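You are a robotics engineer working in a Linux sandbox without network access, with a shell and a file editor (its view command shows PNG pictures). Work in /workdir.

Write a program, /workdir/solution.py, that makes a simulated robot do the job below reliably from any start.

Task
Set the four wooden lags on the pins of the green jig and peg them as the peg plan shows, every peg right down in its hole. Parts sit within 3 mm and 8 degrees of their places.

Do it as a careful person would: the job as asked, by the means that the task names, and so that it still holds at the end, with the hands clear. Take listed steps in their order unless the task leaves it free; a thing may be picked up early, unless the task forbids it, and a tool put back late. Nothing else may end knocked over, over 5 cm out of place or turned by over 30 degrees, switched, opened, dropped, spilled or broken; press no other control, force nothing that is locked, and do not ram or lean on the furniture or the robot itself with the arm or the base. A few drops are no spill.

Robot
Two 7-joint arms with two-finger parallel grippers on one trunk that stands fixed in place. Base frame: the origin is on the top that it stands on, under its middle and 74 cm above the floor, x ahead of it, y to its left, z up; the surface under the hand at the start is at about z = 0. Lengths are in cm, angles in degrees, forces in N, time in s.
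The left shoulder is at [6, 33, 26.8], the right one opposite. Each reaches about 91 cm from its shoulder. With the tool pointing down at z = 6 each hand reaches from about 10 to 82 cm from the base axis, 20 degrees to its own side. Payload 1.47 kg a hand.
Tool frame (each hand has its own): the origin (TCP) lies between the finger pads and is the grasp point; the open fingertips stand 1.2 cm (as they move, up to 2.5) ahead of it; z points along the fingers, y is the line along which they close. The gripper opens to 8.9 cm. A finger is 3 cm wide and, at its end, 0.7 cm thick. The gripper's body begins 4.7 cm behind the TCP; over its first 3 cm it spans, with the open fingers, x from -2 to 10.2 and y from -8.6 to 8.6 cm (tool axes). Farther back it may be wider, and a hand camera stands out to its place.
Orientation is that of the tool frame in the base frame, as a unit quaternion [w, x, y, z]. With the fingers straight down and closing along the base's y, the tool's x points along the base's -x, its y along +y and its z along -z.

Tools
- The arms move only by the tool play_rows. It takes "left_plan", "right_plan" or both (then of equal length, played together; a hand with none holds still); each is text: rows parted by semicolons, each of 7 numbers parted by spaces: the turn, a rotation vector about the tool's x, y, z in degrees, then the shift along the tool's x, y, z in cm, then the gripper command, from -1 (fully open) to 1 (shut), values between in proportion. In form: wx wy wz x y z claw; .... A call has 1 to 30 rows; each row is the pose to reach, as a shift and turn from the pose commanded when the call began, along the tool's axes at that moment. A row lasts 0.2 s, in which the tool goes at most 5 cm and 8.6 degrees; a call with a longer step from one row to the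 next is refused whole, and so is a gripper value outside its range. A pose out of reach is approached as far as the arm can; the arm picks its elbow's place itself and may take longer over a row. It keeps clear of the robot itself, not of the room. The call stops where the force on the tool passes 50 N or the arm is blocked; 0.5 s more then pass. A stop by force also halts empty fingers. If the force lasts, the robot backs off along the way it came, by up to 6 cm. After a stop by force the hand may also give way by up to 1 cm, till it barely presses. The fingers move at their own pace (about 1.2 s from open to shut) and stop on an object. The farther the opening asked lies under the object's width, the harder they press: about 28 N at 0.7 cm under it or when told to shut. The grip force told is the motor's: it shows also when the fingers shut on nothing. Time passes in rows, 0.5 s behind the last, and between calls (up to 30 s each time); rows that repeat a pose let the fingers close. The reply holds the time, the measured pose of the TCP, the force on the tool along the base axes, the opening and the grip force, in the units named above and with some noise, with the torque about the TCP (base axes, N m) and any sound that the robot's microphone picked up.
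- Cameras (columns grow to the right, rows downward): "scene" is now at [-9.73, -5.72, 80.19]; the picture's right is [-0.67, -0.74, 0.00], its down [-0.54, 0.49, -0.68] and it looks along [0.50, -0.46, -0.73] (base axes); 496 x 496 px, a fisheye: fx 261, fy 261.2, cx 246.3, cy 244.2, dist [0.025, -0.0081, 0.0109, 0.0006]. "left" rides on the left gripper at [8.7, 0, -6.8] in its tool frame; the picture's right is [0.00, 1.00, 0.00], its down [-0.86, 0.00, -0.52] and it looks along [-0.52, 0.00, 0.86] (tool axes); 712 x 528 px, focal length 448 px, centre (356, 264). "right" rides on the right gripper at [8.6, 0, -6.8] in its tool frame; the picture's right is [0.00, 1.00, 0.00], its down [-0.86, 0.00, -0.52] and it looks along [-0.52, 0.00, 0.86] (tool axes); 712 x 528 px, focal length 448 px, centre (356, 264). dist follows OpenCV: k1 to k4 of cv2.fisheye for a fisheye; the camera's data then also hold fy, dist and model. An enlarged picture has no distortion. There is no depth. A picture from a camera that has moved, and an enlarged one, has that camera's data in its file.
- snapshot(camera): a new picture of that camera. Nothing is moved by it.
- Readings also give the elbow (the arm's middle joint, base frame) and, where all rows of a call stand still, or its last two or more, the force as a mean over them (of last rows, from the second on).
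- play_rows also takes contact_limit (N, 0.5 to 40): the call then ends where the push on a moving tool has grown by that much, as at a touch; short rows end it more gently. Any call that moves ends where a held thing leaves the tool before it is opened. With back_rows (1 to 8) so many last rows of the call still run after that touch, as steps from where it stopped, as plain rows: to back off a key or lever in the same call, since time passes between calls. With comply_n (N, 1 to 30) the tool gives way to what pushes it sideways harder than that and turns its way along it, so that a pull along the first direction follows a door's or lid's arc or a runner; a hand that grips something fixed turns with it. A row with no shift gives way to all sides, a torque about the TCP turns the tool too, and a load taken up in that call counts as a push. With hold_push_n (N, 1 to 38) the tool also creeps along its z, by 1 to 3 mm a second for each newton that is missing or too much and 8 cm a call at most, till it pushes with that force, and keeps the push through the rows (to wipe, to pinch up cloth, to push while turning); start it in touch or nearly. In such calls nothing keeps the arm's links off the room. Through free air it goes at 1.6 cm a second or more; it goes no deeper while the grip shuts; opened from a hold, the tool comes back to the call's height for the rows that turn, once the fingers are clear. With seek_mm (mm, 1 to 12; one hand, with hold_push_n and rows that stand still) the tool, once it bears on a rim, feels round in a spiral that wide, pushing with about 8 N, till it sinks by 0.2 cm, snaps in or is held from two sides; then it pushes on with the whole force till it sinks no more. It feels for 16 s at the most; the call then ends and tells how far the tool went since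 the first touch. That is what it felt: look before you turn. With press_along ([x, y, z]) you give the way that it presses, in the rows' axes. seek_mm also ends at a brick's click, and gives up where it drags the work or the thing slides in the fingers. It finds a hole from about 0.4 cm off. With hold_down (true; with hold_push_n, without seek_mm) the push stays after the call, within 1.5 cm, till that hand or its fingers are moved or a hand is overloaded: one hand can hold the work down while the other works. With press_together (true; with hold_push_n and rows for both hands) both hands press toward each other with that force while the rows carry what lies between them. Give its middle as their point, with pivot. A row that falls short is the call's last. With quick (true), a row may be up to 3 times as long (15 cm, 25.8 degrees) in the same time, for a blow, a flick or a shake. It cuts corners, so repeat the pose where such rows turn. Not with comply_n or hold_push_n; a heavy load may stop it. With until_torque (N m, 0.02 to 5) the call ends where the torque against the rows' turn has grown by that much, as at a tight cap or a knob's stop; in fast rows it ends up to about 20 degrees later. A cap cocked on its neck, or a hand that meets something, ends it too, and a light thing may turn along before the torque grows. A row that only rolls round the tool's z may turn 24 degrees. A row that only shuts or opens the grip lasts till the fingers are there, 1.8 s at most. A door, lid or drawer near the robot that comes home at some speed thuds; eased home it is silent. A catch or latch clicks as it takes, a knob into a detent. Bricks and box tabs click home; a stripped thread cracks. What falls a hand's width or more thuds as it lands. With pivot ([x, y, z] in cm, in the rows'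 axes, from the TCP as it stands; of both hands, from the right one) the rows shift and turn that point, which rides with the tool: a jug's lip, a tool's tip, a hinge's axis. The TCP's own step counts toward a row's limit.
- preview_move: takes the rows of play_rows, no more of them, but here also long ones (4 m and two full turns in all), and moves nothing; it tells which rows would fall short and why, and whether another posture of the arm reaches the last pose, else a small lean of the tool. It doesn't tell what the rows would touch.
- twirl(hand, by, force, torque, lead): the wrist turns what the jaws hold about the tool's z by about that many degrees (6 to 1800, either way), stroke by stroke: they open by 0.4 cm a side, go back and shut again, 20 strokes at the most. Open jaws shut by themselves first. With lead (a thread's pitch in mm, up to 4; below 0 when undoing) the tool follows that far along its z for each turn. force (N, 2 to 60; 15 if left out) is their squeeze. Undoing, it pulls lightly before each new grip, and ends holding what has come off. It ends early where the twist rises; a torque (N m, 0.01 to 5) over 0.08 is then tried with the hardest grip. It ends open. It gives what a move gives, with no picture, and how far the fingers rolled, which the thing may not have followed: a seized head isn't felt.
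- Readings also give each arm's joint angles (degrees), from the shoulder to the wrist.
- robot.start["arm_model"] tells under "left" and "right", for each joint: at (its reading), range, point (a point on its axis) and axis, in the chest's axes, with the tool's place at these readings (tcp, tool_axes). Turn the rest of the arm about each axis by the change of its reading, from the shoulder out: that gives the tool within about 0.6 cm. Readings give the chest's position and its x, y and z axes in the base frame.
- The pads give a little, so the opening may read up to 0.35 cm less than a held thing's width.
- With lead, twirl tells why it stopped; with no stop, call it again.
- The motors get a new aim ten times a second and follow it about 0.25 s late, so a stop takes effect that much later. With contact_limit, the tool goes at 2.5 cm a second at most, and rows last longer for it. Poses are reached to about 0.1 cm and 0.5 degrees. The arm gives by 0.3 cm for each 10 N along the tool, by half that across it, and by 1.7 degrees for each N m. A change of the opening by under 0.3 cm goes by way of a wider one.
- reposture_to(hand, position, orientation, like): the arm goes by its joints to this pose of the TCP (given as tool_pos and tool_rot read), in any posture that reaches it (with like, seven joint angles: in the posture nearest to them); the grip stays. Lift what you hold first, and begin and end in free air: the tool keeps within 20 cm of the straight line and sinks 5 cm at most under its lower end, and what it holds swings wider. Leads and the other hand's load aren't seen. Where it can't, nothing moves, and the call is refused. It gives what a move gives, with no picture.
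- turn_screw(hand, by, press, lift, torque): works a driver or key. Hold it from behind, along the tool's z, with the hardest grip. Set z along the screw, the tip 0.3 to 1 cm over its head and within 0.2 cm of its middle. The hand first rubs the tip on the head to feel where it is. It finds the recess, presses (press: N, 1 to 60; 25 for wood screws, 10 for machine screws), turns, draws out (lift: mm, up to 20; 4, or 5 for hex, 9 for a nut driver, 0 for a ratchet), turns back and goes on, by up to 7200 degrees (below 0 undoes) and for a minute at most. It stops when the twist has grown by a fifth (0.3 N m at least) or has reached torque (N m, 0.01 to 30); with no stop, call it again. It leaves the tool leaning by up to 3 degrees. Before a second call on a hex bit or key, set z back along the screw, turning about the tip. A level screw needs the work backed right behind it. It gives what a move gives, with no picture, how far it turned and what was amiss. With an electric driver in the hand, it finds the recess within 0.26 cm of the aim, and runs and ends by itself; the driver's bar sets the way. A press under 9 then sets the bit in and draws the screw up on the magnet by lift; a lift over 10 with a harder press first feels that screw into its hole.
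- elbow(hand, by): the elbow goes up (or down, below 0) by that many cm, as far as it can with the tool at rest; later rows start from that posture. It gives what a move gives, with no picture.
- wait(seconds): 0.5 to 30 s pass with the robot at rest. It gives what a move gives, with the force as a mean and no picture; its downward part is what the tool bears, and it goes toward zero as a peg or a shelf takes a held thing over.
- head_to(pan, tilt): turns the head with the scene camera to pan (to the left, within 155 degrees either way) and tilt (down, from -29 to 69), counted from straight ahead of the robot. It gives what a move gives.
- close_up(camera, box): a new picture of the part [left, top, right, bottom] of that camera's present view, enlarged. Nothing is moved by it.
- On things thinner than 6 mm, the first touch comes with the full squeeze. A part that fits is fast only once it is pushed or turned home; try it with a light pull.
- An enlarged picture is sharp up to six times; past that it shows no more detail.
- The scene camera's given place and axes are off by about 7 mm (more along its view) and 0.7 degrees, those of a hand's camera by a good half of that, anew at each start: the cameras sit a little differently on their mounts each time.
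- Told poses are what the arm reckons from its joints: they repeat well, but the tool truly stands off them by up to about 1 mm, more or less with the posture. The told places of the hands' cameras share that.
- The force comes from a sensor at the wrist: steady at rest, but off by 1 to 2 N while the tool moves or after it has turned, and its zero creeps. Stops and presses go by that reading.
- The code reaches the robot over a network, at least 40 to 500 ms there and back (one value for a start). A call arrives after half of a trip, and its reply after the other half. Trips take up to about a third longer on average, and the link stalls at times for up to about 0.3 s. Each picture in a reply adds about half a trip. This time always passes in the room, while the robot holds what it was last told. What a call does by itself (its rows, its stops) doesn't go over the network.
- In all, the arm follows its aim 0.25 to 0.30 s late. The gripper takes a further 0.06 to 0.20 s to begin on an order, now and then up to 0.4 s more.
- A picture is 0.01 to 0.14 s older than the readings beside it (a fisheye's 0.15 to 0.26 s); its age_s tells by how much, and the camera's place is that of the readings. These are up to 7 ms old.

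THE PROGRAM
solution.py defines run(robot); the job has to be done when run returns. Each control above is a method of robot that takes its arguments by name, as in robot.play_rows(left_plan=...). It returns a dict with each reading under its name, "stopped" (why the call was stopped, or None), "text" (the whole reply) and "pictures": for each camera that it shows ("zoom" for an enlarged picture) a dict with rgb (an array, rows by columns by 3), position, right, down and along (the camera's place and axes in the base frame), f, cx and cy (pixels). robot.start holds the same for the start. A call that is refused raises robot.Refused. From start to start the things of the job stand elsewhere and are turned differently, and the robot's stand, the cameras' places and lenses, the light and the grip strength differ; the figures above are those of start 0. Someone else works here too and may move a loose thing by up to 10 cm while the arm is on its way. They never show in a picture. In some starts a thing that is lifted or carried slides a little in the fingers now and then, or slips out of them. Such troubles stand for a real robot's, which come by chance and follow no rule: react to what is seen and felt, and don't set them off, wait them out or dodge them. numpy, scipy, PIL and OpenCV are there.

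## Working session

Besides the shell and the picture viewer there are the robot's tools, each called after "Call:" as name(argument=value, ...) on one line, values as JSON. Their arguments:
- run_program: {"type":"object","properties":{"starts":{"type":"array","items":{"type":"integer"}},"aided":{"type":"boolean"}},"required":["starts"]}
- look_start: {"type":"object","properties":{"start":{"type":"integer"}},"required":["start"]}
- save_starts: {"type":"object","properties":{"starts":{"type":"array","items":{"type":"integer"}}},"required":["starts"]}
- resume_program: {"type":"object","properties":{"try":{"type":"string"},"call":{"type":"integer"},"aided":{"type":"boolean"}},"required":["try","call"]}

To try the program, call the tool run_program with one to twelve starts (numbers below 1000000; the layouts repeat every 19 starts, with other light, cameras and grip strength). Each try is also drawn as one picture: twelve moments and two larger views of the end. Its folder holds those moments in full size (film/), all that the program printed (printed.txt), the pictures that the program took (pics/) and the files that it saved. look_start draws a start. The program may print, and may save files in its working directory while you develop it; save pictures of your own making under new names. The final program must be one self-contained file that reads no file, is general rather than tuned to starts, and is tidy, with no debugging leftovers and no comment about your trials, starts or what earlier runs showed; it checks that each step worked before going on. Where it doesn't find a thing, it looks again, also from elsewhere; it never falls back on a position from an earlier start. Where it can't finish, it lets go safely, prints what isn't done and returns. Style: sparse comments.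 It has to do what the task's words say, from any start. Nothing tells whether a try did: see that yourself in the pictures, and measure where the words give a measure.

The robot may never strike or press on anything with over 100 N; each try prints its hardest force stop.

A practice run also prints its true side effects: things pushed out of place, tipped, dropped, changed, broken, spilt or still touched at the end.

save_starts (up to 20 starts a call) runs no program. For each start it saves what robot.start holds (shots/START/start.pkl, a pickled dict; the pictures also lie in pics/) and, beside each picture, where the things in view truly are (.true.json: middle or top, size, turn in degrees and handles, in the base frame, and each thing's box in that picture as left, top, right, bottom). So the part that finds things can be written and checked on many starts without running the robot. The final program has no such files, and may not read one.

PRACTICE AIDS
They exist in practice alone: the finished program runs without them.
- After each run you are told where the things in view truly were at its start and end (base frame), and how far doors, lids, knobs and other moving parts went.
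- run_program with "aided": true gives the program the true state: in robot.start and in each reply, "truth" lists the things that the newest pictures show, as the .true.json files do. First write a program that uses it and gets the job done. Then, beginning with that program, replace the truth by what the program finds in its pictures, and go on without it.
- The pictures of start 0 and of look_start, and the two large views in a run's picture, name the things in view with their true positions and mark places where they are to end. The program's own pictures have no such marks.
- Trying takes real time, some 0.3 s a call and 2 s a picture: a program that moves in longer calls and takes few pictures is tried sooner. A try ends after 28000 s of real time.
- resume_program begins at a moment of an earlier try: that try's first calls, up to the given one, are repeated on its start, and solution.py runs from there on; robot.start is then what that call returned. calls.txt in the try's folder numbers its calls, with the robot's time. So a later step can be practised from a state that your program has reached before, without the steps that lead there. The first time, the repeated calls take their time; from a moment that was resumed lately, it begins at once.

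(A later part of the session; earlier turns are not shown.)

```bash
cd /workdir; cat dev/src/g_bench.py; cat dev/src/f_find.py
```

```text
# Keeping track of the bench

class Bench:
    """What is known to be where, and the looking that finds it out."""

    def __init__(self, arm, eye):
        self.arm, self.eye = arm, eye
        self.survey = self.jig = self.rack = self.grey = self.others = None
        self.wanted = dict.fromkeys(range(len(ROWS)), LAG)
        self.parts = []
        self.dismissed, self.unfound, self.thorough = [], 0, False

    @property
    def placed(self):
        return {part.place: part for part in self.parts}

    @property
    def lags(self):
        return [part for part in self.parts if part.is_lag]

    @property
    def pegs(self):
        return [part for part in self.parts if not part.is_lag]

    @property
    def all_seated(self):
        return all(row in self.placed for row in range(len(ROWS)))

    def undone(self):
        """The places that lack their part or hold a wrong one."""
        kinds = {part.place: part.kind for part in self.parts if part.place not in (None, IN_RACK)}
        return [name for name in {**self.wanted, **kinds} if kinds.get(name) is not self.wanted.get(name)]

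    def lacking(self):
        """How many of the pegs that the plan needs are unaccounted for."""
        return sum(max(sum(wanted is kind for wanted in self.wanted.values())
                       - sum(peg.kind is kind for peg in self.pegs), 0) for kind in (BLACK_PEG, RED_PEG))

    def socket(self, name):
        """The pose of a part that is right down in a row or a hole."""
        if isinstance(name, int):
            return self.jig @ level(ROWS[name], 0, SEAT_TOP, -90)
        row, column = name
        return self.placed[row].frame @ level(HOLES[column + 1], 0, HEAD)

    def empty_holes(self):
        holes = itertools.product(range(len(ROWS)), range(len(PLAN_COLUMNS)))
        return [hole for hole in holes if hole[0] in self.placed and hole not in self.placed]

    def rack_sockets(self):
        """Those that are empty."""
        sockets = [] if self.rack is None else [pose(hole + HEAD * UP) for hole in place(self.rack, RACK_HOLES)]
        return [socket for socket in sockets if all(distance(socket, peg.frame) > 1 for peg in self.pegs)]

    def landmark(self, name):
        """The model, the pose and the free axes of what shows where a place is."""
        if isinstance(name, int):
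            return JIG, self.jig, FLAT
        if name == IN_RACK:
            holes = [place(inv(self.rack), socket[:3, 3]) for socket in self.rack_sockets()]
            return [Shape(disc(HOLE_RADIUS, RACK_TOP, x, y), DARK, 16) for x, y, _ in holes], self.rack, SLID
        holes = [shape for column, shape in enumerate(LAG_HOLES[1:-1]) if (name[0], column) not in self.placed]
        return LAG_FACE[:1] + holes, self.placed[name[0]].frame, FLAT

    def fixtures(self):
        return ([stump(self.jig, JIG_HALF, 0, PLATE_TOP)]
                + [stump(self.jig @ level(y=y), RAIL_HALF, 0, RAIL_TOP) for y in PINS]
                + ([] if self.rack is None else [stump(self.rack, RACK_HALF, 0, RACK_TOP)]))

    def clutter(self, but=None):
        """The low things that the fingers have to miss, the bench itself first."""
        pins = [stump(self.jig @ pose(pin), (0, 0), 0.4, PIN_TOP) for pin in grid(ROWS, PINS, [0])]
        return ([stump(level(), (999, 999), 0, 0)] + self.fixtures() + pins
                + [part.block for part in self.parts if part is not but])

    def around(self, radius, bearing, z=0):
        return self.arm.chain.shoulder * [1, 1, 0] + radius * direction(bearing, 90) + z * UP

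    def sweep(self, near=None, height=44):
        """Views from above all round the arm; those near a point first, if one is given."""
        stops = [(26, -55), (26, 0), (26, 55), (36, 30), (34, -30), (22, 85), (38, 60), (22, -95), (36, -75), (20, 30),
                 (20, -28), (36, 0), (48, 42)]
        spots = sorted((self.around(*stop) for stop in stops), key=lambda spot: near is None or norm(spot - near))
        return self.eye.views(*[(spot, height) for spot in spots])

    def get_bearings(self):
        """Finds the jig and reads the plan."""
        pictures = []
        for picture in self.sweep():
            pictures.append(picture)
            if len(pictures) >= 3 and (jig := find_jig(pictures[-3:])) is not None:
                break
        else:
            raise Setback('the jig is not to be seen')
        note('jig', jig[:2, 3], yaw_of(jig))
        card = self.read_card(jig)
        beyond_rack = [stump(jig @ level(0, -72), (40, 30), 0, 18), stump(jig @ level(25, -62), (15, 30), 0, CARD_TOP)]
        self.arm.tall_things = [card_wedge(card)] + beyond_rack
        self.arm.floor, self.arm.far_edge = TRAVEL_FLOOR, card[0, 3] + 5
        close = [picture for height, heading, slant in ((22, 0, 25), (28, 90, 0), (28, -90, 0))
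                 for picture in self.eye.views((jig[:3, 3] + PLATE_TOP * UP, height, 0, slant),
                                               headings=heading + np.arange(-20, 21, 20))]
        found = calibrate(close + [p for p in pictures if p.sees(place(jig, slab((6, 8), [1]))).all()], jig)
        note('calibrated', found.share, found.frame[:2, 3], yaw_of(found.frame), untwist(self.eye.correction))
        if len(close) < 2 or found.share < 0.5:
            self.eye.correction = np.eye(4)
            raise Setback('the views of the jig do not agree')
        self.survey, self.jig, self.rack = pictures, found.frame, find_rack(pictures)

    def read_card(self, jig):
        behind = place(jig, [24, 0, 0]) - self.arm.chain.shoulder
        for swing in (-4, -20, 12, -40, 32, -60, 52):
            bearing = np.degrees(np.arctan2(behind[1], behind[0])) + swing
            for picture in self.eye.views((self.around(41, bearing, 11), 47, bearing + 180, 30), headings=[bearing]):
                card = find_card(picture)
                if card is not None and (plan := read_plan(picture, card)):
                    note('card', card[:3, 3], yaw_of(card), ''.join(f'{r}{c}{v.name[0]} ' for (r, c), v in plan.items()))
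                    self.wanted = {**dict.fromkeys(range(len(ROWS)), LAG), **plan}
                    return card
        raise Setback('the peg plan is not to be seen')

    def take_stock(self):
        """Looks afresh at what is done and at where the other parts are."""
        last_spot = self.arm.aim[:3, 3] * [1, 1, 0]
        hints = [place(peg.frame, -HEAD / 2 * UP) for peg in self.pegs if peg.place is None]
        if self.jig is None:
            self.get_bearings()
            wide, close = self.survey[::-1], []
            last_spot = self.jig[:3, 3] if self.rack is None else self.rack[:3, 3]
        else:
            wide, close = self.eye.views((last_spot, 42), (place(self.jig, [0, 14, 0]), 44)), self.check_jig()
        self.seek_lags(itertools.chain(wide, self.sweep(place(self.jig, [3, 26, 0]))))
        if self.lacking():
            hints += self.sunk_pegs(close, 0 if self.thorough else 0.02)
            self.seek_strays(close + self.check_rack(), hints, last_spot)
        self.mind_heights()
        note('STOCK', self.lacking(), *[f'{p.kind.name[0]}{"E" * (p.kind is LAG_ON_EDGE)}{p.middle.round(1)}t{tilt_of(p.frame):.0f}{p.place or ""}' for p in self.parts if p.place is None], 'rack', sum(p.place == IN_RACK for p in self.parts), 'undone', len(self.undone()))

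    def mind_heights(self):
        self.arm.floor = max([TRAVEL_FLOOR] + [part.top + 0.5 for part in self.parts])

    def pair(self, frame):
        pictures = list(self.eye.views(*[(frame[:3, 3], 32, yaw_of(frame) + side, 13) for side in (0, 180)]))
        if len(pictures) < 2:
            raise NoWay('no viewpoint is in reach')
        return pictures

    def check_jig(self):
        pictures = self.pair(self.jig)
        seated = {lag.place: lag for lag in self.lags if lag.place is not None}
        self.parts = []
        for row in range(len(ROWS)):
            lag = lag_on(pictures, self.socket(row), row)
            # A loose lag may hide one that is seated.
            self.parts += filter(None, [lag or (seated.get(row) if len(seated) < len(ROWS) else None)])
        self.parts += filter(None, [peg_in(pictures, self.socket(hole), hole) for hole in self.empty_holes()])
        return pictures

    def check_rack(self):
        sweep = self.sweep()
        while True:
            pictures = [] if self.rack is None else self.pair(self.rack)
            if pictures and (rack := fit(pictures, RACK, self.rack, reach=0.9)).share > 0.5:
                break
            if (picture := next(sweep, None)) is None:
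                raise Setback('the peg rack is not to be seen')
            self.rack = find_rack([picture])
        self.rack = rack.frame
        note('rack', rack.share)
        self.others = find_footprints(self.survey, self.fixtures() + self.arm.stands + self.arm.tall_things[:1])
        top = place(self.rack, squares(5, 0.5) + RACK_TOP * UP)
        self.grey = np.median(np.vstack([sample(hues(picture), picture.pixels(top)) for picture in pictures]), axis=0)
        self.parts += filter(None, [peg_in(pictures, socket, IN_RACK) for socket in self.rack_sockets()])
        return pictures

    def seek_lags(self, pictures):
        taken = []
        while len(self.lags) < len(ROWS) and (picture := next(pictures, None)):
            taken.append(picture)
            self.add_lags(picture, lags_by_holes(picture))
            for picture in taken if len(taken) == 4 else taken[4:][-1:]:
                self.add_lags(picture, lags_on_edge(picture))

    def add_lags(self, picture, guesses):
        tried = []
        for guess in guesses:
            if (len(self.lags) == len(ROWS) or self.arm.tall_things[0].gap(guess.middle) < 0
                    or any(same_lag(picture, lag, guess) for lag in self.lags + tried)):
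                continue
            tried.append(guess)
            note('guess', guess.kind is LAG, lies_flat(guess), guess.middle, yaw_of(guess.frame))
            if not lies_flat(guess):
                sides = [(guess.middle, 34, yaw_of(guess.frame) + side, 36) for side in (90, -90)]
                guess = confirm_lag([picture, *self.eye.views(*sides)], guess)
            if guess and not any(same_lag(picture, lag, guess) for lag in self.lags):
                self.parts.append(guess)

    def without_pegs(self, picture, but=None):
        return picture.without(place(peg.frame, PEG_HEAD[0].corners) for peg in self.pegs if peg is not but)

    def sunk_pegs(self, pictures, least):
        return sunk_pegs([self.without_pegs(p) for p in pictures], self.jig, least) if self.all_seated else []

    def peg_edges(self, picture, but=None):
        return peg_edges(picture, self.without_pegs(peg_view(picture, self.grey), but))

    def peg_view(self, picture):
        """Leaves out what is known to look dark: pegs, gaps between lags, rails, the arm's foot, the rack's sides."""
        shades = [place(self.jig, slab((0.8, LAG_HALF[0]), [SEAT_TOP], x))
                  for row, x in enumerate(GAPS) if {row, row + 1} <= set(self.placed)]
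        shades += [place(self.jig, slab((2.9, RAIL_HALF[1]), [PLATE_TOP, RAIL_TOP], x, y))
                   for row, x in enumerate(ROWS) if row not in self.placed for y in PINS]
        for axis in () if self.rack is None else (0, 1):
            side, camera = slab(RACK_HALF, [0, RACK_TOP]), place(inv(self.rack), picture.frame[:3, 3])[axis]
            if abs(camera) > RACK_HALF[axis]:
                shades.append(place(self.rack, side[side[:, axis] * camera > 0]))
        foot = disc(7.1, 0.5, *self.arm.chain.shoulder[:2])
        return self.without_pegs(peg_view(picture, self.grey)).without(shades + [foot])

    def seek_strays(self, pictures, hints, last_spot):
        """Searches ever farther for pegs that are neither in the rack nor in a hole."""
        channel = place(self.jig, [0, -JIG_HALF[1] - 1, 0])
        pictures = itertools.chain(pictures, self.eye.views((channel, 34)), self.sweep(last_spot, 34))
        heights = np.arange(0.6, 5.5, 0.2)
        lines = itertools.chain([grid([x], [y], heights) for x, y, _ in hints],
                                (np.array([picture.on_level(pixel, z) for z in heights])
                                 for picture in pictures for pixel in peg_spots(self.peg_view(picture))))
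        while self.lacking() > self.unfound and (line := next(lines, None)) is not None:
            known = [peg.block for peg in self.pegs if peg.place is None] + self.dismissed
            known += [] if self.thorough else [self.others]
            in_reach = line[0, 0] > BENCH_EDGE and norm(line[0] - self.around(0, 0)) < 62
            if in_reach and block_gap(balls_at(line), known + self.arm.stands + self.arm.tall_things) > 0:
                self.examine(line)
        self.unfound = self.lacking()

    def examine(self, line):
        """Looks closely along a line of points that may pass through a peg."""
        clutter = self.clutter()
        spot = line[np.argmax(block_gap(balls_at(line)[:, None], clutter) > 0.5)]
        note('examine', spot)
        pictures = list(self.eye.views(*[(spot, 21, bearing, 27) for bearing in (0, 120, 240)], blocks=clutter))
        peg = self.peg_near(pictures, line, spot) if len(pictures) > 1 else None
        if peg is None:
            self.dismissed.append(stump(pose(spot), (0, 0), 1, spot[2] + 1))
        else:
            self.parts.append(peg)

    def peg_near(self, pictures, line, spot):
        """A peg in a hole, loose, or sunk between two lags; else None."""
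        sockets = [(self.socket(hole), hole) for hole in self.empty_holes()]
        for socket, name in sockets + [(socket, IN_RACK) for socket in self.rack_sockets()]:
            if distance(socket, pose(spot)) < 1.5 and (peg := peg_in(pictures, socket, name)):
                return peg
        clutter = self.clutter()
        heads = np.unique((np.vstack([point + squares(1.4, 0.2) for point in line]) * 5).round(), axis=0) / 5
        heads = heads[block_gap(balls_at(heads)[:, None], clutter + self.arm.stands) > 0.4]
        cover = sum(sample(peg_cover(self.peg_view(picture), 0.6), picture.pixels(heads)) for picture in pictures)
        frame = confirm_peg([self.peg_edges(p) for p in pictures], heads[np.argsort(-cover)[:1200]], clutter)
        for point in self.sunk_pegs(pictures, 0.04) if frame is None else ():
            if norm((point - spot)[:2]) < 2.5:
                frame = level(*point[:2], PLATE_TOP, yaw_of(self.jig) + 90) @ level(HEAD / 2) @ LYING
        return None if frame is None else Part(peg_colour(pictures, frame), frame)
# Finding things

def tints(picture):
    """How yellow, how green and how warm each pixel is."""
    r, g, b = cv2.GaussianBlur(picture.rgb, (0, 0), 0.9).transpose(2, 0, 1) + 3
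    return (g - b) / (g + b), (g - np.maximum(r, b)) / (g + r), (r - b) / (r + b)


def hues(picture):
    """Logarithms of green over red, of green over blue and of green, for each pixel."""
    r, g, b = np.log(cv2.GaussianBlur(picture.rgb, (0, 0), 1.2) + 3).transpose(2, 0, 1)
< truncated lines 274-383 >
...(spots))
        red, green, _ = np.median(colours[:-4], axis=0) / np.median(colours[-4:], axis=0)
        if green < 0.65:
            plan[row, column] = RED_PEG if red > 1.8 * green else BLACK_PEG
    return plan


def card_wedge(card):
    return Wedge(stump(levelled(card, 0) @ level(2.4, -3.6), (9.7, 21), 0, CARD_TOP), card)


def find_footprints(pictures, known):
    """Whatever else covers the bench, told by its colour from the wood."""
    cells = grid(np.arange(-5, 60, 0.5), np.arange(-100, 30, 0.5), [0]).reshape(130, -1, 3)
    seen, bare = np.zeros((2, *cells.shape[:2]), bool)
    for picture in pictures:
        colours, shown = sample(hues(picture), picture.pixels(cells)), picture.sees(cells)
        green, yellow, light = (colours - np.median(colours[shown], axis=0)).transpose(2, 0, 1)
        seen |= shown
        bare |= shown & (green > -0.25) & (yellow - green > -0.17) & (light > -0.9)
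    labels, _ = ndimage.label(seen & ~bare & (np.min([block.gap(cells) for block in known], axis=0) > 1.5))
    return Footprints(cKDTree(cells[(labels > 0) & (np.bincount(labels.ravel())[labels] > 28), :2]), TRAVEL_FLOOR)


def hole_spots(picture):
    """Where the picture has a dark spot as big as a lag's hole, taken to be at the height of a lag on the bench."""
    size = HOLE_RADIUS * picture.scale_at(LAG_HEIGHT)
    image = np.log(cv2.GaussianBlur(picture.rgb[..., 0], (0, 0), 0.3 * size) + 10)
    depth = cv2.GaussianBlur(cv2.morphologyEx(image, cv2.MORPH_BLACKHAT, window(2.8 * size)), (0, 0), 0.6 * size)
    return picture.on_level(peaks(picture, depth, 2.8 * size, 0.16), LAG_HEIGHT)


def lag_through(picture, spots, holes):
    """The pose, but for its roll, of a lag whose holes are seen at these spots."""
    rays = unit(spots - picture.frame[:3, 3])
    across = np.eye(3) - rays[:, :, None] * rays[:, None]
    line = np.linalg.svd(np.concatenate([across, across * holes[:, None, None] / 10], 2).reshape(-1, 6))[2][-1]
    middle, along = line.reshape(2, 3) * 10 / norm(line[3:]) * np.sign(line[:3] @ rays[0])
    x, y = unit(along), unit(np.cross(UP, along))
    return pose(picture.frame[:3, 3] + middle, np.c_[x, y, np.cross(x, y)])


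def hole_rows(picture):
    """Guesses at lags, from straight rows of evenly spaced spots."""
    spots = hole_spots(picture)
    tree, guesses = cKDTree(spots), {}
    ends = spots[tree.query_pairs(12, output_type='ndarray')].reshape(-1, 2, 3)
    ends = ends[norm(ends[:, 1] - ends[:, 0], axis=1) > 7.5]
    ends = ends[tree.query(np.linspace(ends[:, 0], ends[:, 1], 5))[0].max(0) < 0.3]
    for (a, b), first in itertools.product(ends, range(5)):
        shares = (HOLES - HOLES[first]) / (HOLES[first + 4] - HOLES[first])
        gaps, nearest = tree.query(a + shares[:, None] * (b - a))
        matched = (gaps < 0.8) & (abs(np.cross(spots[nearest] - a, unit(b - a))[:, 2]) < 0.35)
        if matched.sum() >= 7:
            row = tuple(np.where(matched, nearest, -1))
            guesses[min(row, row[::-1])] = lag_through(picture, spots[nearest[matched]], HOLES[matched])
    return [guess for guess in guesses.values() if 0.3 < guess[2, 3] < 7 and abs(guess[2, 0]) < 0.5]


def lies_flat(part):
    return part.kind is LAG and np.allclose(part.frame[2], [0, 0, 1, LAG_HEIGHT])


def same_lag(picture, *lags):
    """Whether two lags lie on one line in the picture."""
    (a, b), (c, d) = (picture.on_level(picture.pixels(place(lag.frame, grid([-5, 5], [0], [0]))), 2) for lag in lags)
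    return norm(a + b - c - d) < 24 and abs(np.cross([c - a, d - a], unit(b - a))[:, 2]).max() < 1.5


def lags_by_holes(picture):
    """Lags that show their holes, the plainest first. Those flat on the bench are exact, the others guesses."""
    fits = []
    for guess in hole_rows(picture):
        guess = likeliest([picture], LAG_FACE, [rolled(guess, angle) for angle in range(-60, 61, 15)], 0.15).frame
        lag = fit([picture], LAG_FACE, guess, FREE)
        middle = picture.on_level(picture.pixels(guess[:3, 3]), LAG_HEIGHT)
        flat = fit([picture], LAG_FACE, level(*middle, yaw_of(guess)))
        plain = (flat.share > 0.9 and lag.frame[2, 3] < LAG_HEIGHT + 0.35
                 and picture.sees(place(flat.frame, grid(HOLES, [0], [0]))).sum() >= 8)
        fits.append(Fit(flat.frame, flat.share + 1) if plain else lag)
    return [Part(LAG, lag.frame) for lag in sorted(fits, key=lambda lag: -lag.share) if lag.share > 0.65]


def lags_on_edge(picture):
    """Guesses at lags that stand on a narrow side, from long straight edges."""
    least = 8 * picture.scale_at(3)
    red = cv2.GaussianBlur(90 * np.log(picture.rgb[..., 0] / 20 + 1), (0, 0), 1).astype(np.uint8)
    lines = cv2.HoughLinesP(cv2.Canny(red, 8, 20) * picture.free, 1, np.pi / 360, int(least / 2),
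                            minLineLength=least, maxLineGap=8)
    fits = []
    for line, z in itertools.product([] if lines is None else lines, (2.6, 4)):
        a, b = picture.on_level(line.reshape(2, 2), z)
        edge = level(*(a + b) / 2, np.degrees(np.arctan2(b[1] - a[1], b[0] - a[0])))
        shifts = grid(np.arange(-7, 7.1, 0.25), [-LAG_HEIGHT / 2, LAG_HEIGHT / 2], [0])
        guess = likeliest([picture], LAG_EDGE[:1], shifted(edge, shifts @ edge[:3, :3].T), 0.25)
        if guess.share > 0.5 and picture.sees(place(guess.frame, slab((8, 0), [0]))).all():
            fits.append(fit([picture], LAG_EDGE[:1], guess.frame, PITCHED))
    return [Part(LAG_ON_EDGE, lag.frame) for lag in sorted(fits, key=lambda lag: -lag.share)
            if lag.share > 0.75 and 1 < lag.frame[2, 3] < 7]


def confirm_lag(pictures, guess):
    """Fits a guess from the first picture to all of them; None if they don't bear it out."""
    ray = unit(guess.frame[:3, 3] - pictures[0].frame[:3, 3])
    steps = grid(np.arange(-1.6, 1.7, 0.2), np.arange(-5, 5.1, 0.25), [0]) @ [ray, guess.frame[:3, 0], UP]
    kinds = [(guess.kind, rolled(guess.frame, angle)) for angle in range(-45, 46, 15)]
    if guess.kind is LAG:
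        kinds += [(LAG_ON_EDGE, frame @ end @ TO_EDGE) for _, frame in kinds for end in LAG.turns]
    rough = [(likeliest(pictures, kind.model, shifted(frame, steps), 0.25), kind)
             for kind, frame in kinds if tilt_of(frame) < 52]
    if not rough:
        return None
    lag, kind = max(rough, key=lambda pair: pair[0].share)
    lag = fit(pictures, kind.model, lag.frame, FREE)
    note('confirm', kind is LAG, lag.share, lag.frame[:3, 3], lag.frame[2, :3])
    if lag.share < 0.65:
        return None
    if kind is LAG and tilt_of(lag.frame) < 8 and lag.frame[2, 3] < LAG_HEIGHT + 0.25:
        lag = fit(pictures, LAG_FACE, levelled(lag.frame, LAG_HEIGHT))
    return Part(kind, lag.frame)


def lag_on(pictures, seat, row):
    """The lag that sits right down on a row's pins, or None."""
    lag = fit(pictures, LAG_FACE, seat, PITCHED)
    back, here, ahead = sum(likeness(p, LAG_FACE, [lag.frame @ level(x) for x in (-2.35, 0, 2.35)]) for p in pictures)
    off = abs(place(lag.frame, LAG.balls[:, :3]) - place(seat, LAG.balls[:, :3])).max()
    note('seat', row, lag.share, off, here - max(back, ahead))
    seated = lag.share > 0.5 and off < 0.35 and here > max(back, ahead) - 0.1
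    return Part(LAG, levelled(lag.frame, SEAT_TOP), row) if seated else None


def held_lag(picture, hold):
    """The pose of the lag between the fingers, near where a hold puts it; or None."""
    lag = fit([picture], LAG_FACE, picture.tool @ inv(hold), PITCHED, 0.6)
    if lag.share < 0.93:
        pivots = [picture.tool @ twist([0, 0, 1.8, 0, pitch, 0]) @ level(z=-1.8) @ inv(hold)
                  for pitch in range(-35, 36, 5)]
        slides = grid(np.arange(-2.7, 2.8, 0.15), [0], np.arange(-0.9, 1, 0.3))
        guesses = [likeliest([picture], LAG_FACE, shifted(T, slides @ T[:3, :3].T), 0.15) for T in pivots]
        lag = best_of([lag] + [fit([picture], LAG_FACE, guess.frame, PITCHED) for guess in guesses])
    note('heldshare', lag.share)
    return lag.frame if lag.share > 0.6 else None


def peg_view(picture, grey):
    """A copy of a picture that is dark only where it has a peg's black or red, judged against a grey."""
    green, yellow, light = (hues(picture) - grey).transpose(2, 0, 1)
    light = np.minimum(light - 0.15 + 8 * np.clip(green + 0.02, 0, 0.12) + 5 * np.clip(yellow - 0.1, 0, 0.2), 0)
    dark = cv2.morphologyEx(light * picture.free, cv2.MORPH_BLACKHAT, window(4.2 * picture.scale_at(2)))
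    black = np.min([(dark - 0.3) / 0.2, (0.02 - green) / 0.04, (0.18 - yellow) / 0.12, (yellow + 0.3) / 0.1], axis=0)
    view = copy.copy(picture)
    view.rgb = np.dstack([100 - 25 * np.clip(np.maximum(black, (-green - 0.65) / 0.3) + 0.5, 0, 1)] * 3)
    return view


def darkness(view):
    return (100 - view.rgb[..., 0]) / 25


def peg_cover(view, hidden):
    """How much of a peg's width round each pixel of a peg view is dark."""
    return cv2.GaussianBlur(np.where(view.free, darkness(view), np.float32(hidden)), (0, 0), 0.45 * view.scale_at(2))


def peg_spots(view):
    return peaks(view, peg_cover(view, 0), 2.5 * view.scale_at(2), 0.45)


def peg_colour(pictures, frame):
    """The kind of a peg, by a measure of redness to which a glint adds nothing."""
    colours = np.vstack([sample(picture.rgb, picture.pixels(place(frame, disc(0.3, -1)))) for picture in pictures])
    return RED_PEG if np.median(colours @ [1, -2, 1] / (colours[:, 0] + 10)) > 0.18 else BLACK_PEG


def peg_in(pictures, socket, name):
    """The peg that stands in a socket, or None. One that is not right down counts as loose."""
    for model in (PEG_HEAD, GLINTING_HEAD):
        guess = best_shift(pictures, model, socket, 0.2, 0.1)
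        if guess.share < 0.45:
            continue
        frame, share = fit(pictures, model, guess.frame, MOVED if len(pictures) > 1 else SLID, 0.2)
        proud = frame[2, 3] - socket[2, 3]
        note('socket', name, guess.share, share, frame[:3, 3] - socket[:3, 3])
        if share > 0.55 and distance(frame, socket) < 0.21 and -0.5 < proud < SHANK:
            kind = peg_colour(pictures, frame)
            return Part(kind, frame) if proud > 0.33 else Part(kind, levelled(frame, socket[2, 3]), name)
    return None


def peg_edges(picture, view):
    """A copy of a peg view that holds, for each pixel, the doubled direction of its edge and how dark it is."""
    image = np.log(picture.rgb + 10) @ np.array([[1 / 3, -1, 0], [1 / 3, 1, 1], [1 / 3, 0, -1]])
    across, down = (ndimage.gaussian_filter(image, (1, 1, 0), order) for order in ((0, 1, 0), (1, 0, 0)))
    doubled = (across + 1j * down) ** 2
    strength = abs(doubled).sum(2) + 1e-9
    crest = np.sqrt(strength / cv2.dilate(strength, window(5))) * view.free
    way = ndimage.gaussian_filter(crest * doubled.sum(2) / (strength + 3 * np.median(strength)), 1.3)
    dark = cv2.dilate(cv2.GaussianBlur(darkness(view), (0, 0), 1.6), window(3))
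    edge_map = copy.copy(view)
    edge_map.rgb = np.dstack([way.real, way.imag, dark]).astype(np.float32)
    return edge_map


def likeliest_peg(maps, frames):
    """The best of several nearby poses: that whose outline runs along edges and is dark inside."""
    scores = np.zeros(len(frames))
    for edge_map in maps:
        points, inward, _ = outline(edge_map, WHOLE_PEG, frames[len(frames) // 2])
        pixels = edge_map.pixels(carry(frames, balls_at(points))[..., :3])
        along = (sample(edge_map.rgb, pixels) @ [1, 1j, 0] * (inward @ [1, -1j]) ** 2).real
        scores += (along * (0.2 + 0.8 * sample(edge_map.rgb, pixels + 5 * inward)[..., 2])).mean(1) / len(maps)
    return Fit(frames[scores.argmax()], scores.max())


def polish_peg(maps, peg):
    random, middle = np.random.default_rng(0), level(z=-(HEAD + SHANK) / 2)
    for spread in (1, 0.7, 0.5, 0.3, 0.2):
        nudges = np.vstack([np.zeros(6), random.normal(0, spread, (100, 6)) * [0.1, 0.1, 0.1, 6, 6, 0]])
        peg = likeliest_peg(maps, peg.frame @ middle @ [twist(nudge) for nudge in nudges] @ inv(middle))
    return peg


def confirm_peg(maps, heads, clutter):
    """The pose of a peg that rests on the clutter, in any attitude, with its head at one of these points; or None."""
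    rough = []
    for tilt in range(0, 181, 15):
        for yaw in np.linspace(0, 360, int(23.5 * np.sin(np.radians(tilt))) + 1, endpoint=False):
            frames = shifted(pose(axes=turn(2, yaw) @ turn(1, tilt)) @ level(z=HEAD / 2), heads)
            here, lower = (block_gap(carry(raised(frames, z), BLACK_PEG.balls), clutter) for z in (0, -0.7))
            frames = frames[(here > -0.35) & (lower < -0.35)]
            rough += [likeliest_peg(maps, frames)] if len(frames) else []
    if not rough:
        return None
    frame, score = best_of(polish_peg(maps, peg) for peg in sorted(rough, key=lambda peg: -peg.share)[:4])
    slid = np.mean([likeliest_peg(maps, frame @ [level(z=z)]).share for z in (-0.8, -0.5, 0.5, 0.8)])
    inside = place(frame, np.vstack([disc(0.4, z) for z in (-0.4, -1, -1.6)]))
    dark = min(sample(edge_map.rgb, edge_map.pixels(inside))[:, 2].mean() for edge_map in maps)
    note('peg', score, score - slid, dark, (score - slid) * dark, place(frame, [0, 0, -1.65]), tilt_of(frame))
    return settled(frame, clutter) if (score - slid) * dark > 0.07 else None


def settled(frame, clutter):
    """A peg's pose, made level or upright if it nearly is and has room to be, and sunk onto the clutter."""
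    tilt, bearing = tilt_of(frame), np.degrees(np.arctan2(frame[1, 2], frame[0, 2]))
    nudges = np.vstack([squares(0.24, 0.06) + z * UP for z in np.arange(-0.5, 0.31, 0.02)])
    nudges = nudges[np.argsort(nudges[:, 2] + 0.7 * norm(nudges[:, :2], axis=1))]
    for slope in [square for square, near in ((0, 7), (90, 25), (180, 7)) if abs(tilt - square) < near] + [tilt]:
        head = pose(place(frame, -HEAD / 2 * UP), turn(2, bearing) @ turn(1, slope))
        frames = shifted(head @ level(z=HEAD / 2), nudges)
        free = block_gap(carry(frames, BLACK_PEG.balls), clutter) > -0.02
        if free.any():
            return frames[free.argmax()]
    return frame


def sunk_pegs(pictures, jig, least):
    """Points in the gaps between the lags that every picture shows less green than the jig's plate."""
    found = []
    for x in GAPS:
        points = place(jig, grid(x + np.linspace(-0.25, 0.25, 5), np.arange(-8.2, 8.3, 0.1), [2.3])).reshape(5, -1, 3)
        greenest = np.full(points.shape[1], np.nan)
        for picture in pictures:
            green, shown = sample(hues(picture), picture.pixels(points))[..., 0].mean(0), picture.sees(points).all(0)
            if shown.mean() > 0.5:
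                greenest = np.fmax(greenest, np.where(shown, green - np.percentile(green[shown], 70), np.nan))
        dip = ndimage.uniform_filter1d(np.nan_to_num(greenest).clip(-0.15), 15)
        note('gap', x, dip.min(), points[2, dip.argmin()])
        if dip.min() < -least:
            found.append(points[2, dip.argmin()])
    return found
```

```bash
cd /workdir; cat dev/src/b_arm.py dev/src/c_eye.py; cat dev/build.py dev/hook.py dev/inj.sh
```

```text
# The robot

LINK_BALLS = [
    [(0, 0, -8, 4.6), (0, -1, -3, 4.8), (0, -1.5, 0, 4.9), (0, 2, 0, 4.9)],
    [(0, 6, 0, 5.0), (0, 7, 5, 5.0), (0, 7, 10, 4.8), (0, 4, 13, 4.8), (0, 0, 13, 4.6), (0, 0, 18, 4.5)],
    [(0, 0, -6.3, 4.5), (2.5, 1, -2.8, 4.6), (5.25, 2, 0, 4.6), (5.25, -3, 0, 4.6)],
    [(0, -7.5, 0, 4.6), (-4, -7.5, 3.5, 4.2), (-7.75, -6.5, 7.5, 4.4), (-7.75, -1, 10, 4.6), (-7.75, 0, 14, 4.3)],
    [(0, 0, -16, 4.3), (0, -1.5, -11.5, 4.3), (0, -4.5, -6, 3.8), (0, -4.5, 0, 4.0)],
    [(0, 0.5, 0, 4.0), (-4, 0, 0, 4.0), (-7.6, 0, -1, 4.4), (-7.6, 0, 3, 4.2), (-7.6, 0, 7, 4.2)]]
DRAWN_IN = (-30, 0, 135, 0, 75)
POLE_BALLS = np.vstack([[(0, 0, 2, 4.6), (3, 0, 10, 3.4), (-2, 0, 10, 3.4), (-14, 0, 78, 9)],
                        np.linspace((-1, 0, 12, 2.2), (-16, 0, 75, 2.2), 16)])


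def finger_points(opening, side):
    """Points on the edges of one finger, in the tool frame."""
    pad = side * opening / 2
    faces = [pad, pad + side * 0.8]
    return np.vstack([grid(np.linspace(-1.25, 1.25, 6), faces, [2.5]),
                      grid([-1.5, 1.5], faces, [2.25, 1.6, 1, 0.3, -1.6]),
                      grid([-1.5, 0, 1.5], [pad + side * 1.6], [0.3]),
                      grid([-1.5, 1.5], [pad + side * 2.3], [-1.8])])


def finger_retreat(opening):
    """How far the fingertips draw back as the gripper opens."""
    return 1.3 * (opening / FULL_OPENING) ** 2.6


@functools.lru_cache
def hand_balls(opening):
    knuckle = 5.0 + 0.39 * opening
    edges = [finger_points(opening, 1), finger_points(opening, -1),
             grid([-0.8, 0.8], [-knuckle, knuckle], [-4, -6]), grid([-2, 2], [-5.2, -2, 2, 5.2], [-4.7]),
             grid([-5.6], [-1.7, 0, 1.7], [-7.5, -10, -12.3]), grid([-2.5, 2.5], [-5.3, 5.3], [-9, -13])]
    return np.vstack([balls_at(np.vstack(edges)), [(8.5, 0, -6.8, 2.0), (6, 0, -9.5, 1.2), (0, 0, -12.5, 4.0)]])


class Chain:
    """Kinematics of one arm."""
    AXES = (2, 1, 2, 1, 2, 1, 2)

    def __init__(self, start, hand):
        model = start['arm_model'][hand]
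        self.signs = np.where(np.array(self.AXES) == 2, np.sign(model['axis'][0][2]), 1.0)
        self.limits = np.array(model['range'])
        points = np.array(model['point'] + [model['tcp']]) + start['chest position']
        R, self.steps = np.eye(3), [points[0]]
        for k, axis in enumerate(self.AXES):
            R = R @ turn(axis, self.signs[k] * model['at'][k])
            self.steps.append(R.T @ (points[k + 1] - points[k]))
        self.tool = pose(self.steps[7], Rotation.from_matrix(R.T @ np.array(model['tool_axes']).T).as_matrix())
        self.shoulder = points[0]

    def frames(self, joints):
        """The poses of the seven links and of the tool."""
        angles = np.asarray(joints) * self.signs
        T, frames = np.eye(4), []
        for k, axis in enumerate(self.AXES):
            step = np.broadcast_to(pose(self.steps[k]), angles.shape[:-1] + (4, 4)).copy()
            step[..., :3, :3] = turn(axis, angles[..., k])
            T = T @ step
            frames.append(T)
        return frames + [T @ self.tool]

    def postures(self, T):
        """Elbow-up postures that reach a tool pose, one for each angle of the last joint."""
        q7 = np.arange(-172, 172.1, 2.0)
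        upper, fore = self.steps[2] + self.steps[3], self.steps[4]
        flange = T @ inv(self.tool)
        R6 = flange[:3, :3] @ turn(2, -q7)
        wrist = flange[:3, 3] - R6 @ self.steps[6] - self.shoulder
        w6 = np.einsum('nji,nj->ni', R6, wrist)
        found = []
        with np.errstate(invalid='ignore'):
            bend = np.arccos(((wrist ** 2).sum(1) - upper @ upper - fore @ fore) / (2 * norm(upper) * norm(fore)))
            q4 = np.degrees(bend + np.arctan2(upper[0], upper[2]) - np.arctan2(fore[0], fore[2]))
            w4 = turn(1, -q4) @ upper + fore
            spread = np.arccos(w4[:, 2] / np.hypot(w6[:, 0], w6[:, 2]))
            for side in (1, -1):
                q6 = wrap(np.degrees(side * spread - np.arctan2(w6[:, 0], w6[:, 2])))
                w5 = np.einsum('nij,nj->ni', turn(1, q6), w6)
                q5 = wrap(np.degrees(np.arctan2(w4[:, 1], w4[:, 0]) - np.arctan2(w5[:, 1], w5[:, 0])))
                R3 = R6 @ turn(1, -q6) @ turn(2, -q5) @ turn(1, -q4)
                q1, q2, q3 = np.degrees([np.arctan2(R3[:, 1, 2], R3[:, 0, 2]), np.arccos(R3[:, 2, 2]),
                                         np.arctan2(R3[:, 2, 1], -R3[:, 2, 0])])
                found += [np.c_[q1, q2, q3, q4, q5, q6, q7], np.c_[wrap(q1 + 180), -q2, wrap(q3 + 180), q4, q5, q6, q7]]
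        q = np.vstack(found) * self.signs
        return q[self.allows(q)]

    def allows(self, q):
        inside = ((q > self.limits[:, 0] + 2.5) & (q < self.limits[:, 1] - 2.5)).all(1)
        return inside & (abs(q[:, 2]) < 95) & (abs(q[:, 4]) < 110) & (q[:, 5] > 12) & (q[:, 5] < 128)


class Arm:
    """The right arm: where it is free to go, and its moves."""

    def __init__(self, robot):
        self.robot, self.reading = robot, robot.start
        self.chain, self.left = Chain(robot.start, 'right'), Chain(robot.start, 'left')
        self.column = stump(pose(self.chain.shoulder), (0, 0), 4.9, 22)
        self.stands = [self.column, stump(self.column.frame, (0, 0), 6.4, 7.3),
                       stump(pose(self.left.shoulder), (0, 0), 6.4, 22), stump(level(-16), (10, 22), 0, 22)]
        self.fixed_balls = POLE_BALLS
        self.tall_things = []
        self.floor, self.far_edge = 27.0, 52.0
        self.load, self.refused = np.zeros((0, 4)), np.zeros((0, 7))
        self.aim, self.claw = self.measured(), -1.0
        self.random = np.random.default_rng(0)

    @property
    def joints(self):
        return np.array(self.reading['right_joint angles'])

    @property
    def opening(self):
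        return self.reading['right_opening']

    def measured(self, hand='right'):
        axes = Rotation.from_quat(np.roll(self.reading[hand + '_tool_rot'], -1)).as_matrix()
        return pose(self.reading[hand + '_tool_pos'], axes)

    def clearance(self, joints, opening, load=(), travelling=False):
        """Room to spare, for each posture, toward the robot itself and toward tall things."""
        frames = self.chain.frames(joints)
        links = [carry(frame, balls) for frame, balls in zip(frames, LINK_BALLS)]
        hand = carry(frames[-1], hand_balls(opening))
        inner, limbs = np.concatenate(links[:2], 1), np.concatenate(links[1:], 1)
        outer = np.concatenate([links[4][:, 2:], links[5], hand], 1)
        whole = np.concatenate([limbs, hand], 1)
        bulk = whole if travelling else np.concatenate([limbs, hand[:, hand_balls(opening)[:, 2] < 0]], 1)
        gaps = [block_gap(outer, self.stands) - BODY_MARGIN, ball_gap(outer, inner) - BODY_MARGIN,
                ball_gap(whole, self.near_balls(whole)) - BODY_MARGIN, block_gap(bulk, self.tall_things) - 1,
                lowest(limbs) - 8, self.far_edge - (whole[..., 0] + whole[..., 3]).max(1),
                abs(joints[:, None] - self.refused).max(2).min(1, initial=99) / 4 - 2]
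        if travelling:
            gaps.append(lowest(hand) - self.floor)
        if len(load):
            held = carry(frames[-1], load)
            gaps += [block_gap(held, [self.column] + self.tall_things) - 1, lowest(held) - self.floor,
                     ball_gap(held, self.fixed_balls) - 1, ball_gap(held, inner) - 1]
        return np.min(gaps, axis=0)

    def near_balls(self, balls):
        low, high = balls[..., :3].min((0, 1)), balls[..., :3].max((0, 1))
        centres = self.fixed_balls[:, :3]
        away = norm(centres - np.clip(centres, low, high), axis=1) - self.fixed_balls[:, 3]
        return self.fixed_balls[away <= max(9, away.min())]

    def best_posture(self, T, opening, like=None):
        """The cost and the joint angles of the easiest clear posture for a pose, or infinity and None."""
        q = self.chain.postures(T)
        cost = (abs(q[:, 2]) / 60 + np.maximum(q[:, 3] - 168, 0) ** 2 / 30 + np.maximum(abs(q[:, 6]) - 160, 0) / 12
                + np.maximum(abs(q[:, 1]) - 55, 0) / 20 + np.maximum(30 - q[:, 5], 0) / 15)
        if like is not None:
            cost = cost + abs(q - like).max(1, initial=0) / 15
        order = np.argsort(cost)
        for batch in (order[:3], order[3::2]):
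            if len(batch):
                room = self.clearance(q[batch], opening)
                total = np.where(room > 0, cost[batch] + 2 * np.maximum(1.2 - room, 0), np.inf)
                if np.isfinite(total.min()):
                    return total.min(), q[batch][total.argmin()]
        return np.inf, None

    def route(self, goal):
        """Postures that lead to the goal by clear, straight joint moves; none if no way is found."""
        ends = np.array([self.joints, goal])
        slack = np.minimum(self.clearance(ends, self.opening, self.load, True) - 0.1, 0)

        def clear(q):
            nearness = np.clip(1.3 - abs(q[:, None] - ends).max(2) / 20, 0, 1)
            return self.clearance(q, self.opening, self.load, True) >= (slack * nearness).min(1)

        def passable(a, b):
            line = np.linspace(a, b, int(abs(a - b).max() / 2.5) + 3)
            return clear(line[1::5]).all() and clear(line).all()

        if passable(*ends):
            return [goal]
        nodes = [*ends, *(np.r_[q[0], DRAWN_IN, q[6]] for q in ends)]
        for q, (out, rise) in itertools.product(ends, [(0, 3), (3, 1), (3, 6), (0, 12), (6, 14)]):
            T = self.chain.frames(q)[-1]
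            outward = unit((T[:3, 3] - self.chain.shoulder) * [1, 1, 0])
            _, freer = self.best_posture(pose(out * outward + rise * UP) @ T, self.opening, q)
            nodes += [] if freer is None else [freer]
        pairs = np.array(nodes)[self.random.integers(len(nodes), size=(2, 300))]
        share = np.clip(self.random.random((300, 1)) + self.random.normal(0, 0.2, (300, 7)), 0, 1)
        extra = pairs[0] + share * (pairs[1] - pairs[0]) + self.random.normal(0, 8, (300, 7))
        extra = extra[self.chain.allows(extra)]
        nodes = np.vstack([nodes, extra[clear(extra)][:50]])
        steps = nodes[:, None] - nodes
        costs = abs(steps).max(2) + 0.4 * norm(steps, axis=2) + 35
        checked = set()
        for _ in range(600):
            length, before = dijkstra(costs, indices=0, return_predecessors=True)
            if np.isinf(length[1]):
                break
            path = [1]
            while path[0]:
                path.insert(0, before[path[0]])
            for a, b in zip(path, path[1:]):
                if (a, b) not in checked and not passable(nodes[a], nodes[b]):
                    costs[a, b] = costs[b, a] = np.inf
                    break
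                checked.add((a, b))
            else:
                return list(nodes[path[1:]])
        return []

    def travel(self, goal):
        """Follows a route; a hop that is refused is halved, and the end of a short one is shunned from then on."""
        hops = self.route(goal) or self.route(goal)
        if not hops:
            raise NoWay('found no clear way')
        while hops:
            T = self.chain.frames(hops[0])[-1]
            quaternion = np.roll(Rotation.from_matrix(T[:3, :3]).as_quat(), 1)
            try:
                self.reading = self.robot.reposture_to(hand='right', position=T[:3, 3].tolist(),
                                                       orientation=quaternion.tolist(), like=hops[0].tolist())
            except self.robot.Refused:
                if abs(hops[0] - self.joints).max() < 30:
                    self.refused = np.vstack([self.refused, hops[0]])
                    raise NoWay('the way was refused') from None
                hops.insert(0, (hops[0] + self.joints) / 2)
            else:
                hops.pop(0)
                self.arrive(T)

    def arrive(self, T, may_stop=False):
        """Notes the pose now commanded and checks that the move and the load came through."""
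        off = untwist(inv(T) @ self.measured())
        error = max(norm(off[:3]), norm(off[3:]) / 4)
        self.aim = self.measured() if error > 0.2 else T
        if len(self.load) and self.opening < 0.4:
            self.load = self.load[:0]
            raise Setback('the part slipped out of the fingers')
        if (error > 1.2 or self.reading['stopped']) and not may_stop:
            raise Setback(f"a move fell short ({self.reading['stopped'] or 'out of reach'})")

    @staticmethod
    def rows(start, poses, claw, step=3.0, rest=0):
        lines, last = [], np.zeros(6)
        for T in poses:
            v = untwist(inv(start) @ T)
            count = int(max(norm(v[:3] - last[:3]) / step, norm(v[3:] - last[3:]) / 6)) + 1
            lines += list(np.linspace(last, v, count + 1)[1:])
            last = v
        return ';'.join(' '.join(f'{x:.3f}' for x in (*v[3:], *v[:3], claw)) for v in lines + [last] * rest)

    def glide(self, *poses, step=2.0):
        self.reading = self.robot.play_rows(right_plan=self.rows(self.aim, poses, self.claw, step))
        self.arrive(poses[-1])

    def feel(self, T, force):
        """Goes straight toward a pose till something pushes back; returns how much of the way is left."""
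        way = T[:3, 3] - self.aim[:3, 3]
        plan = self.rows(self.aim, [T], self.claw, max(0.25, norm(way) / 12))
        self.reading = self.robot.play_rows(right_plan=plan, contact_limit=force)
        left = (T[:3, 3] - self.measured()[:3, 3]) @ unit(way)
        self.arrive(pose(-left * unit(way)) @ T if self.reading['stopped'] else T, may_stop=True)
        return left

    def feel_round(self, force, width):
        """Bears down on a rim and feels round in a spiral till the held part sinks; False if it jams."""
        self.reading = self.robot.play_rows(right_plan=self.rows(self.aim, [self.aim], self.claw), hold_push_n=force,
                                            seek_mm=10 * width, press_along=(-self.aim[2, :3]).tolist())
        self.arrive(self.measured(), may_stop=True)
        return 'limit' not in (self.reading['stopped'] or '')

    def set_opening(self, width):
        claw = float(np.clip(1 - 2 * width / FULL_OPENING, -1, 1))
        if claw != self.claw:
            self.claw, self.reading = claw, self.robot.play_rows(right_plan=self.rows(self.aim, [self.aim], claw))

    def release(self, width):
        self.load = self.load[:0]
        self.set_opening(width)

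    def over(self, T, opening, load=()):
        """The pose above T from which the hand can travel."""
        low = lowest(carry(T, np.vstack([hand_balls(opening), *load])))
        return backed(T, max(self.floor + 0.5 - low, 0))

    def rise(self):
        top = self.over(self.aim, self.opening, self.load)
        if top[2, 3] - self.aim[2, 3] > 0.3:
            self.glide(top, step=1.2)

    def park_left(self):
        """Takes the left hand up and over to its own side."""
        start = self.measured('left')
        side = pose(self.left.shoulder + [27, 0, 25], start[:3, :3])
        way = [pose(UP * max(38 - start[2, 3], 1)) @ start, side]
        self.reading = self.robot.play_rows(left_plan=self.rows(start, way, -1, 4.5))
        frames = self.left.frames(self.reading['left_joint angles'])
        links = [carry(frame, balls) for frame, balls in zip(frames, LINK_BALLS)]
        self.fixed_balls = np.vstack([POLE_BALLS, *links, carry(frames[-1], [(0, 0, -7, 10.5)])])


# The hand camera

class Picture:
    """One picture of the hand camera, with the part that the fingers hide marked off."""

    def __init__(self, eye, shot, reading):
        self.eye, self.rgb, opening = eye, np.asarray(shot['rgb'], np.float32), reading['right_opening']
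        self.tool = pose(reading['right_tool_pos'], (camera_pose(shot) @ inv(eye.mount))[:3, :3])
        self.focal, self.centre = shot['f'], np.array([shot['cx'], shot['cy']]) - 0.5
        self.free = np.zeros(self.rgb.shape[:2], np.uint8)
        self.free[4:-4, 4:-4] = 1
        for side in (1, -1):
            finger = finger_points(opening, side) - UP * finger_retreat(opening)
            corners = self.pixels(place(self.tool, finger))
            self.hide(np.vstack([corners, corners + [side * 12, -8], corners + [side * 150, 300]]))

    def hide(self, corners):
        cv2.fillConvexPoly(self.free, cv2.convexHull(corners.round().astype(np.int32)), 0)

    def without(self, things):
        """A copy in which convex things, each given by its corners, are marked off too."""
        other = copy.copy(self)
        other.free = self.free.copy()
        for corners in things:
            other.hide(np.vstack([self.pixels(corners) + 2 * way[:2] for way in circle(4)]))
        return other

    @property
    def frame(self):
        return self.tool @ self.eye.mount @ self.eye.correction

    def pixels(self, points, frame=None):
        local = place(inv(self.frame if frame is None else frame), points)
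        return self.centre + self.focal * local[..., :2] / np.maximum(local[..., 2:], 0.5)

    def on_level(self, pixels, z):
        flat = (np.asarray(pixels, float) - self.centre) / self.focal
        rays = np.concatenate([flat, np.ones_like(flat[..., :1])], -1) @ self.frame[:3, :3].T
        return self.frame[:3, 3] + rays * (z - self.frame[2, 3]) / np.minimum(rays[..., 2:], -0.05)

    def scale(self, frame):
        return self.focal / norm(frame[:3, 3] - self.frame[:3, 3])

    def scale_at(self, z):
        return self.scale(pose(self.on_level(self.centre, z)))

    def sees(self, points):
        return sample(self.free, self.pixels(points)) > 0


def camera_pose(shot):
    axes = np.array([shot['right'], shot['down'], shot['along']]).T
    return pose(shot['position'], Rotation.from_matrix(axes).as_matrix())


def sample(image, pixels):
    count = pixels.size // 2
    spots = np.resize(np.r_[pixels.ravel(), 0, 0].astype(np.float32), (count // 512 + 1, 512, 2))
    values = cv2.remap(image, spots, None, cv2.INTER_LINEAR, borderMode=cv2.BORDER_REPLICATE)
    return values.reshape(-1, *image.shape[2:])[:count].reshape(pixels.shape[:-1] + image.shape[2:])


class Eye:
    """The right hand's camera: its place on the hand, and where to hold it."""

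    def __init__(self, robot, arm):
        self.robot, self.arm = robot, arm
        self.mount = inv(arm.measured()) @ camera_pose(robot.start['pictures']['right'])
        self.correction = np.eye(4)

    def snap(self):
        return Picture(self, self.robot.snapshot(camera='right')['pictures']['right'], self.arm.reading)

    def viewpoint(self, target, away, heading):
        """The tool pose from which the camera looks back at a point, the picture's top toward the heading."""
        slant = Rotation.from_rotvec(unit(np.cross(UP, away)) * np.arccos(unit(away)[2])).as_matrix()
        return pose(target + away, slant @ turn(2, heading - 90) @ turn(0, 180)) @ inv(self.mount)

    def look(self, target, distance, bearing=0, slant=0, headings=range(0, 360, 20), blocks=()):
        """Takes a picture of a point, from as near the given direction as the arm and a free sight allow."""
        arm, wanted = self.arm, direction(bearing, slant)
        ways = np.array([wanted] + [direction(b, s) for b in range(0, 360, 30) for s in (12, 24, 36)])
        sights = target + ways[:, None] * np.geomspace(1, distance, 12)[:, None]
        room = np.min([block.gap(sights) for block in [*blocks, *arm.stands, *arm.tall_things]], axis=(0, 2))
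        costs = 9 * norm(ways - wanted, axis=1) + 8 * np.clip(0.6 - room, 0, 1.5)
        options = [(np.inf, None)]
        for k in np.argsort(costs):
            for heading in headings if costs[k] + 1.5 < options[0][0] else ():
                cost, q = arm.best_posture(self.viewpoint(target, distance * ways[k], heading), FULL_OPENING)
                if q is not None and arm.clearance(q[None], FULL_OPENING, travelling=True)[0] > 0:
                    options.append((costs[k] + cost + abs(q - arm.joints).max() / 90, q))
            options.sort(key=lambda option: option[0])
        for _, q in options[:-1][:3]:
            try:
                arm.travel(q)
            except NoWay:
                continue
            arm.set_opening(FULL_OPENING)
            return self.snap()
        return None

    def views(self, *stops, **options):
        """Pictures from those of the stops that are in reach, each taken only when it is wanted."""
        return filter(None, (self.look(*stop, **options) for stop in stops))
"""python3 dev/build.py [final] [extra files...]: lines holding only a note(...) call are dropped from the final build"""
import sys, glob, re
args=sys.argv[1:]
final='final' in args
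extra=[a for a in args if a!='final']
parts=[open(f).read().rstrip('\n')+'\n' for f in sorted(glob.glob('/workdir/dev/src/*.py'))]
s='\n\n'.join(parts)
open('/workdir/dev/lib.py','w').write(s+'\n\ndef note(*a):\n    if VERBOSE: print(*a)\nVERBOSE=False\n')
if final:
    s=''.join(l for l in s.splitlines(True) if not re.match(r'\s*note\(',l))
else:
    s+=''.join('\n\n'+open(f).read() for f in extra)+open('/workdir/dev/hook.py').read()
open('/workdir/solution.py','w').write(s)
compile(s,'solution.py','exec')
print(len(s.splitlines()),'lines')


# ---- development hooks (not part of the final file) ----
import pickle as _pickle, time as _time, traceback as _tb
_run = run


class _Logged:
    def __init__(self, robot):
        self._r, self.start, self.Refused = robot, robot.start, robot.Refused
        self.last, self.n, self.log, self.pics = robot.start, 0, [], 0

    def __getattr__(self, name):
        f = getattr(self._r, name)

        def call(**kw):
            self.n += 1
            try:
                o = f(**kw)
            except self.Refused as e:
                self.log.append(dict(n=self.n, name=name, kw=kw, refused=str(e)))
                note('REFUSED', name, str(e)[:150])
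                raise
            if 'right_tool_pos' in o:
                self.last = o
            e = dict(n=self.n, name=name, kw=kw, out={k: v for k, v in o.items() if k != 'pictures'})
            if o.get('pictures'):
                self.pics += 1
                p = list(o['pictures'].values())[0]
                e['shot'] = {k: v for k, v in p.items() if k != 'rgb'}
                e['pic'] = self.pics
                e['opening'] = self.last['right_opening']
                e['correction'] = _EYE[0].correction.copy() if _EYE else np.eye(4)
            self.log.append(e)
            return o
        return call


_EYE, _ROB = [], []
_eye_init = Eye.__init__


def _init(self, *a):
    _eye_init(self, *a)
    _EYE.append(self)


Eye.__init__ = _init


def note(*a):
    r = _ROB[0]
    with np.printoptions(precision=2, suppress=True, linewidth=200):
        with open('notes.txt', 'a') as f:
            print(f"[{r.last.get('time', 0):.0f}s c{r.n} p{r.pics}]", *[f'{x:.2f}' if isinstance(x, float) else x for x in a], file=f)


def run(robot):
    r = _Logged(robot)
    _ROB.append(r)
    try:
        _run(r)
    except Exception:
        note(_tb.format_exc())
        print(_tb.format_exc()[-900:])
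    finally:
        start = {k: v for k, v in robot.start.items() if k != 'pictures'}
        start['pictures'] = {c: {k: v for k, v in p.items() if k != 'rgb'} for c, p in robot.start.get('pictures', {}).items()}
        _pickle.dump(dict(start=start, log=r.log), open('log.pkl', 'wb'))
        note('END cpu', _time.process_time())
#!/bin/bash
# inj.sh N_LAG N_PEG SEED [lo hi]
echo "N_LAG, N_PEG, SEED, SPAN, P_DROP = $1, $2, $3, (${4:-0.05}, ${5:-0.9}), dict(lag=0.5, peg=0.25)" > /tmp/injcfg.py
python3 /workdir/dev/build.py /tmp/injcfg.py /workdir/dev/p_inject.py
```

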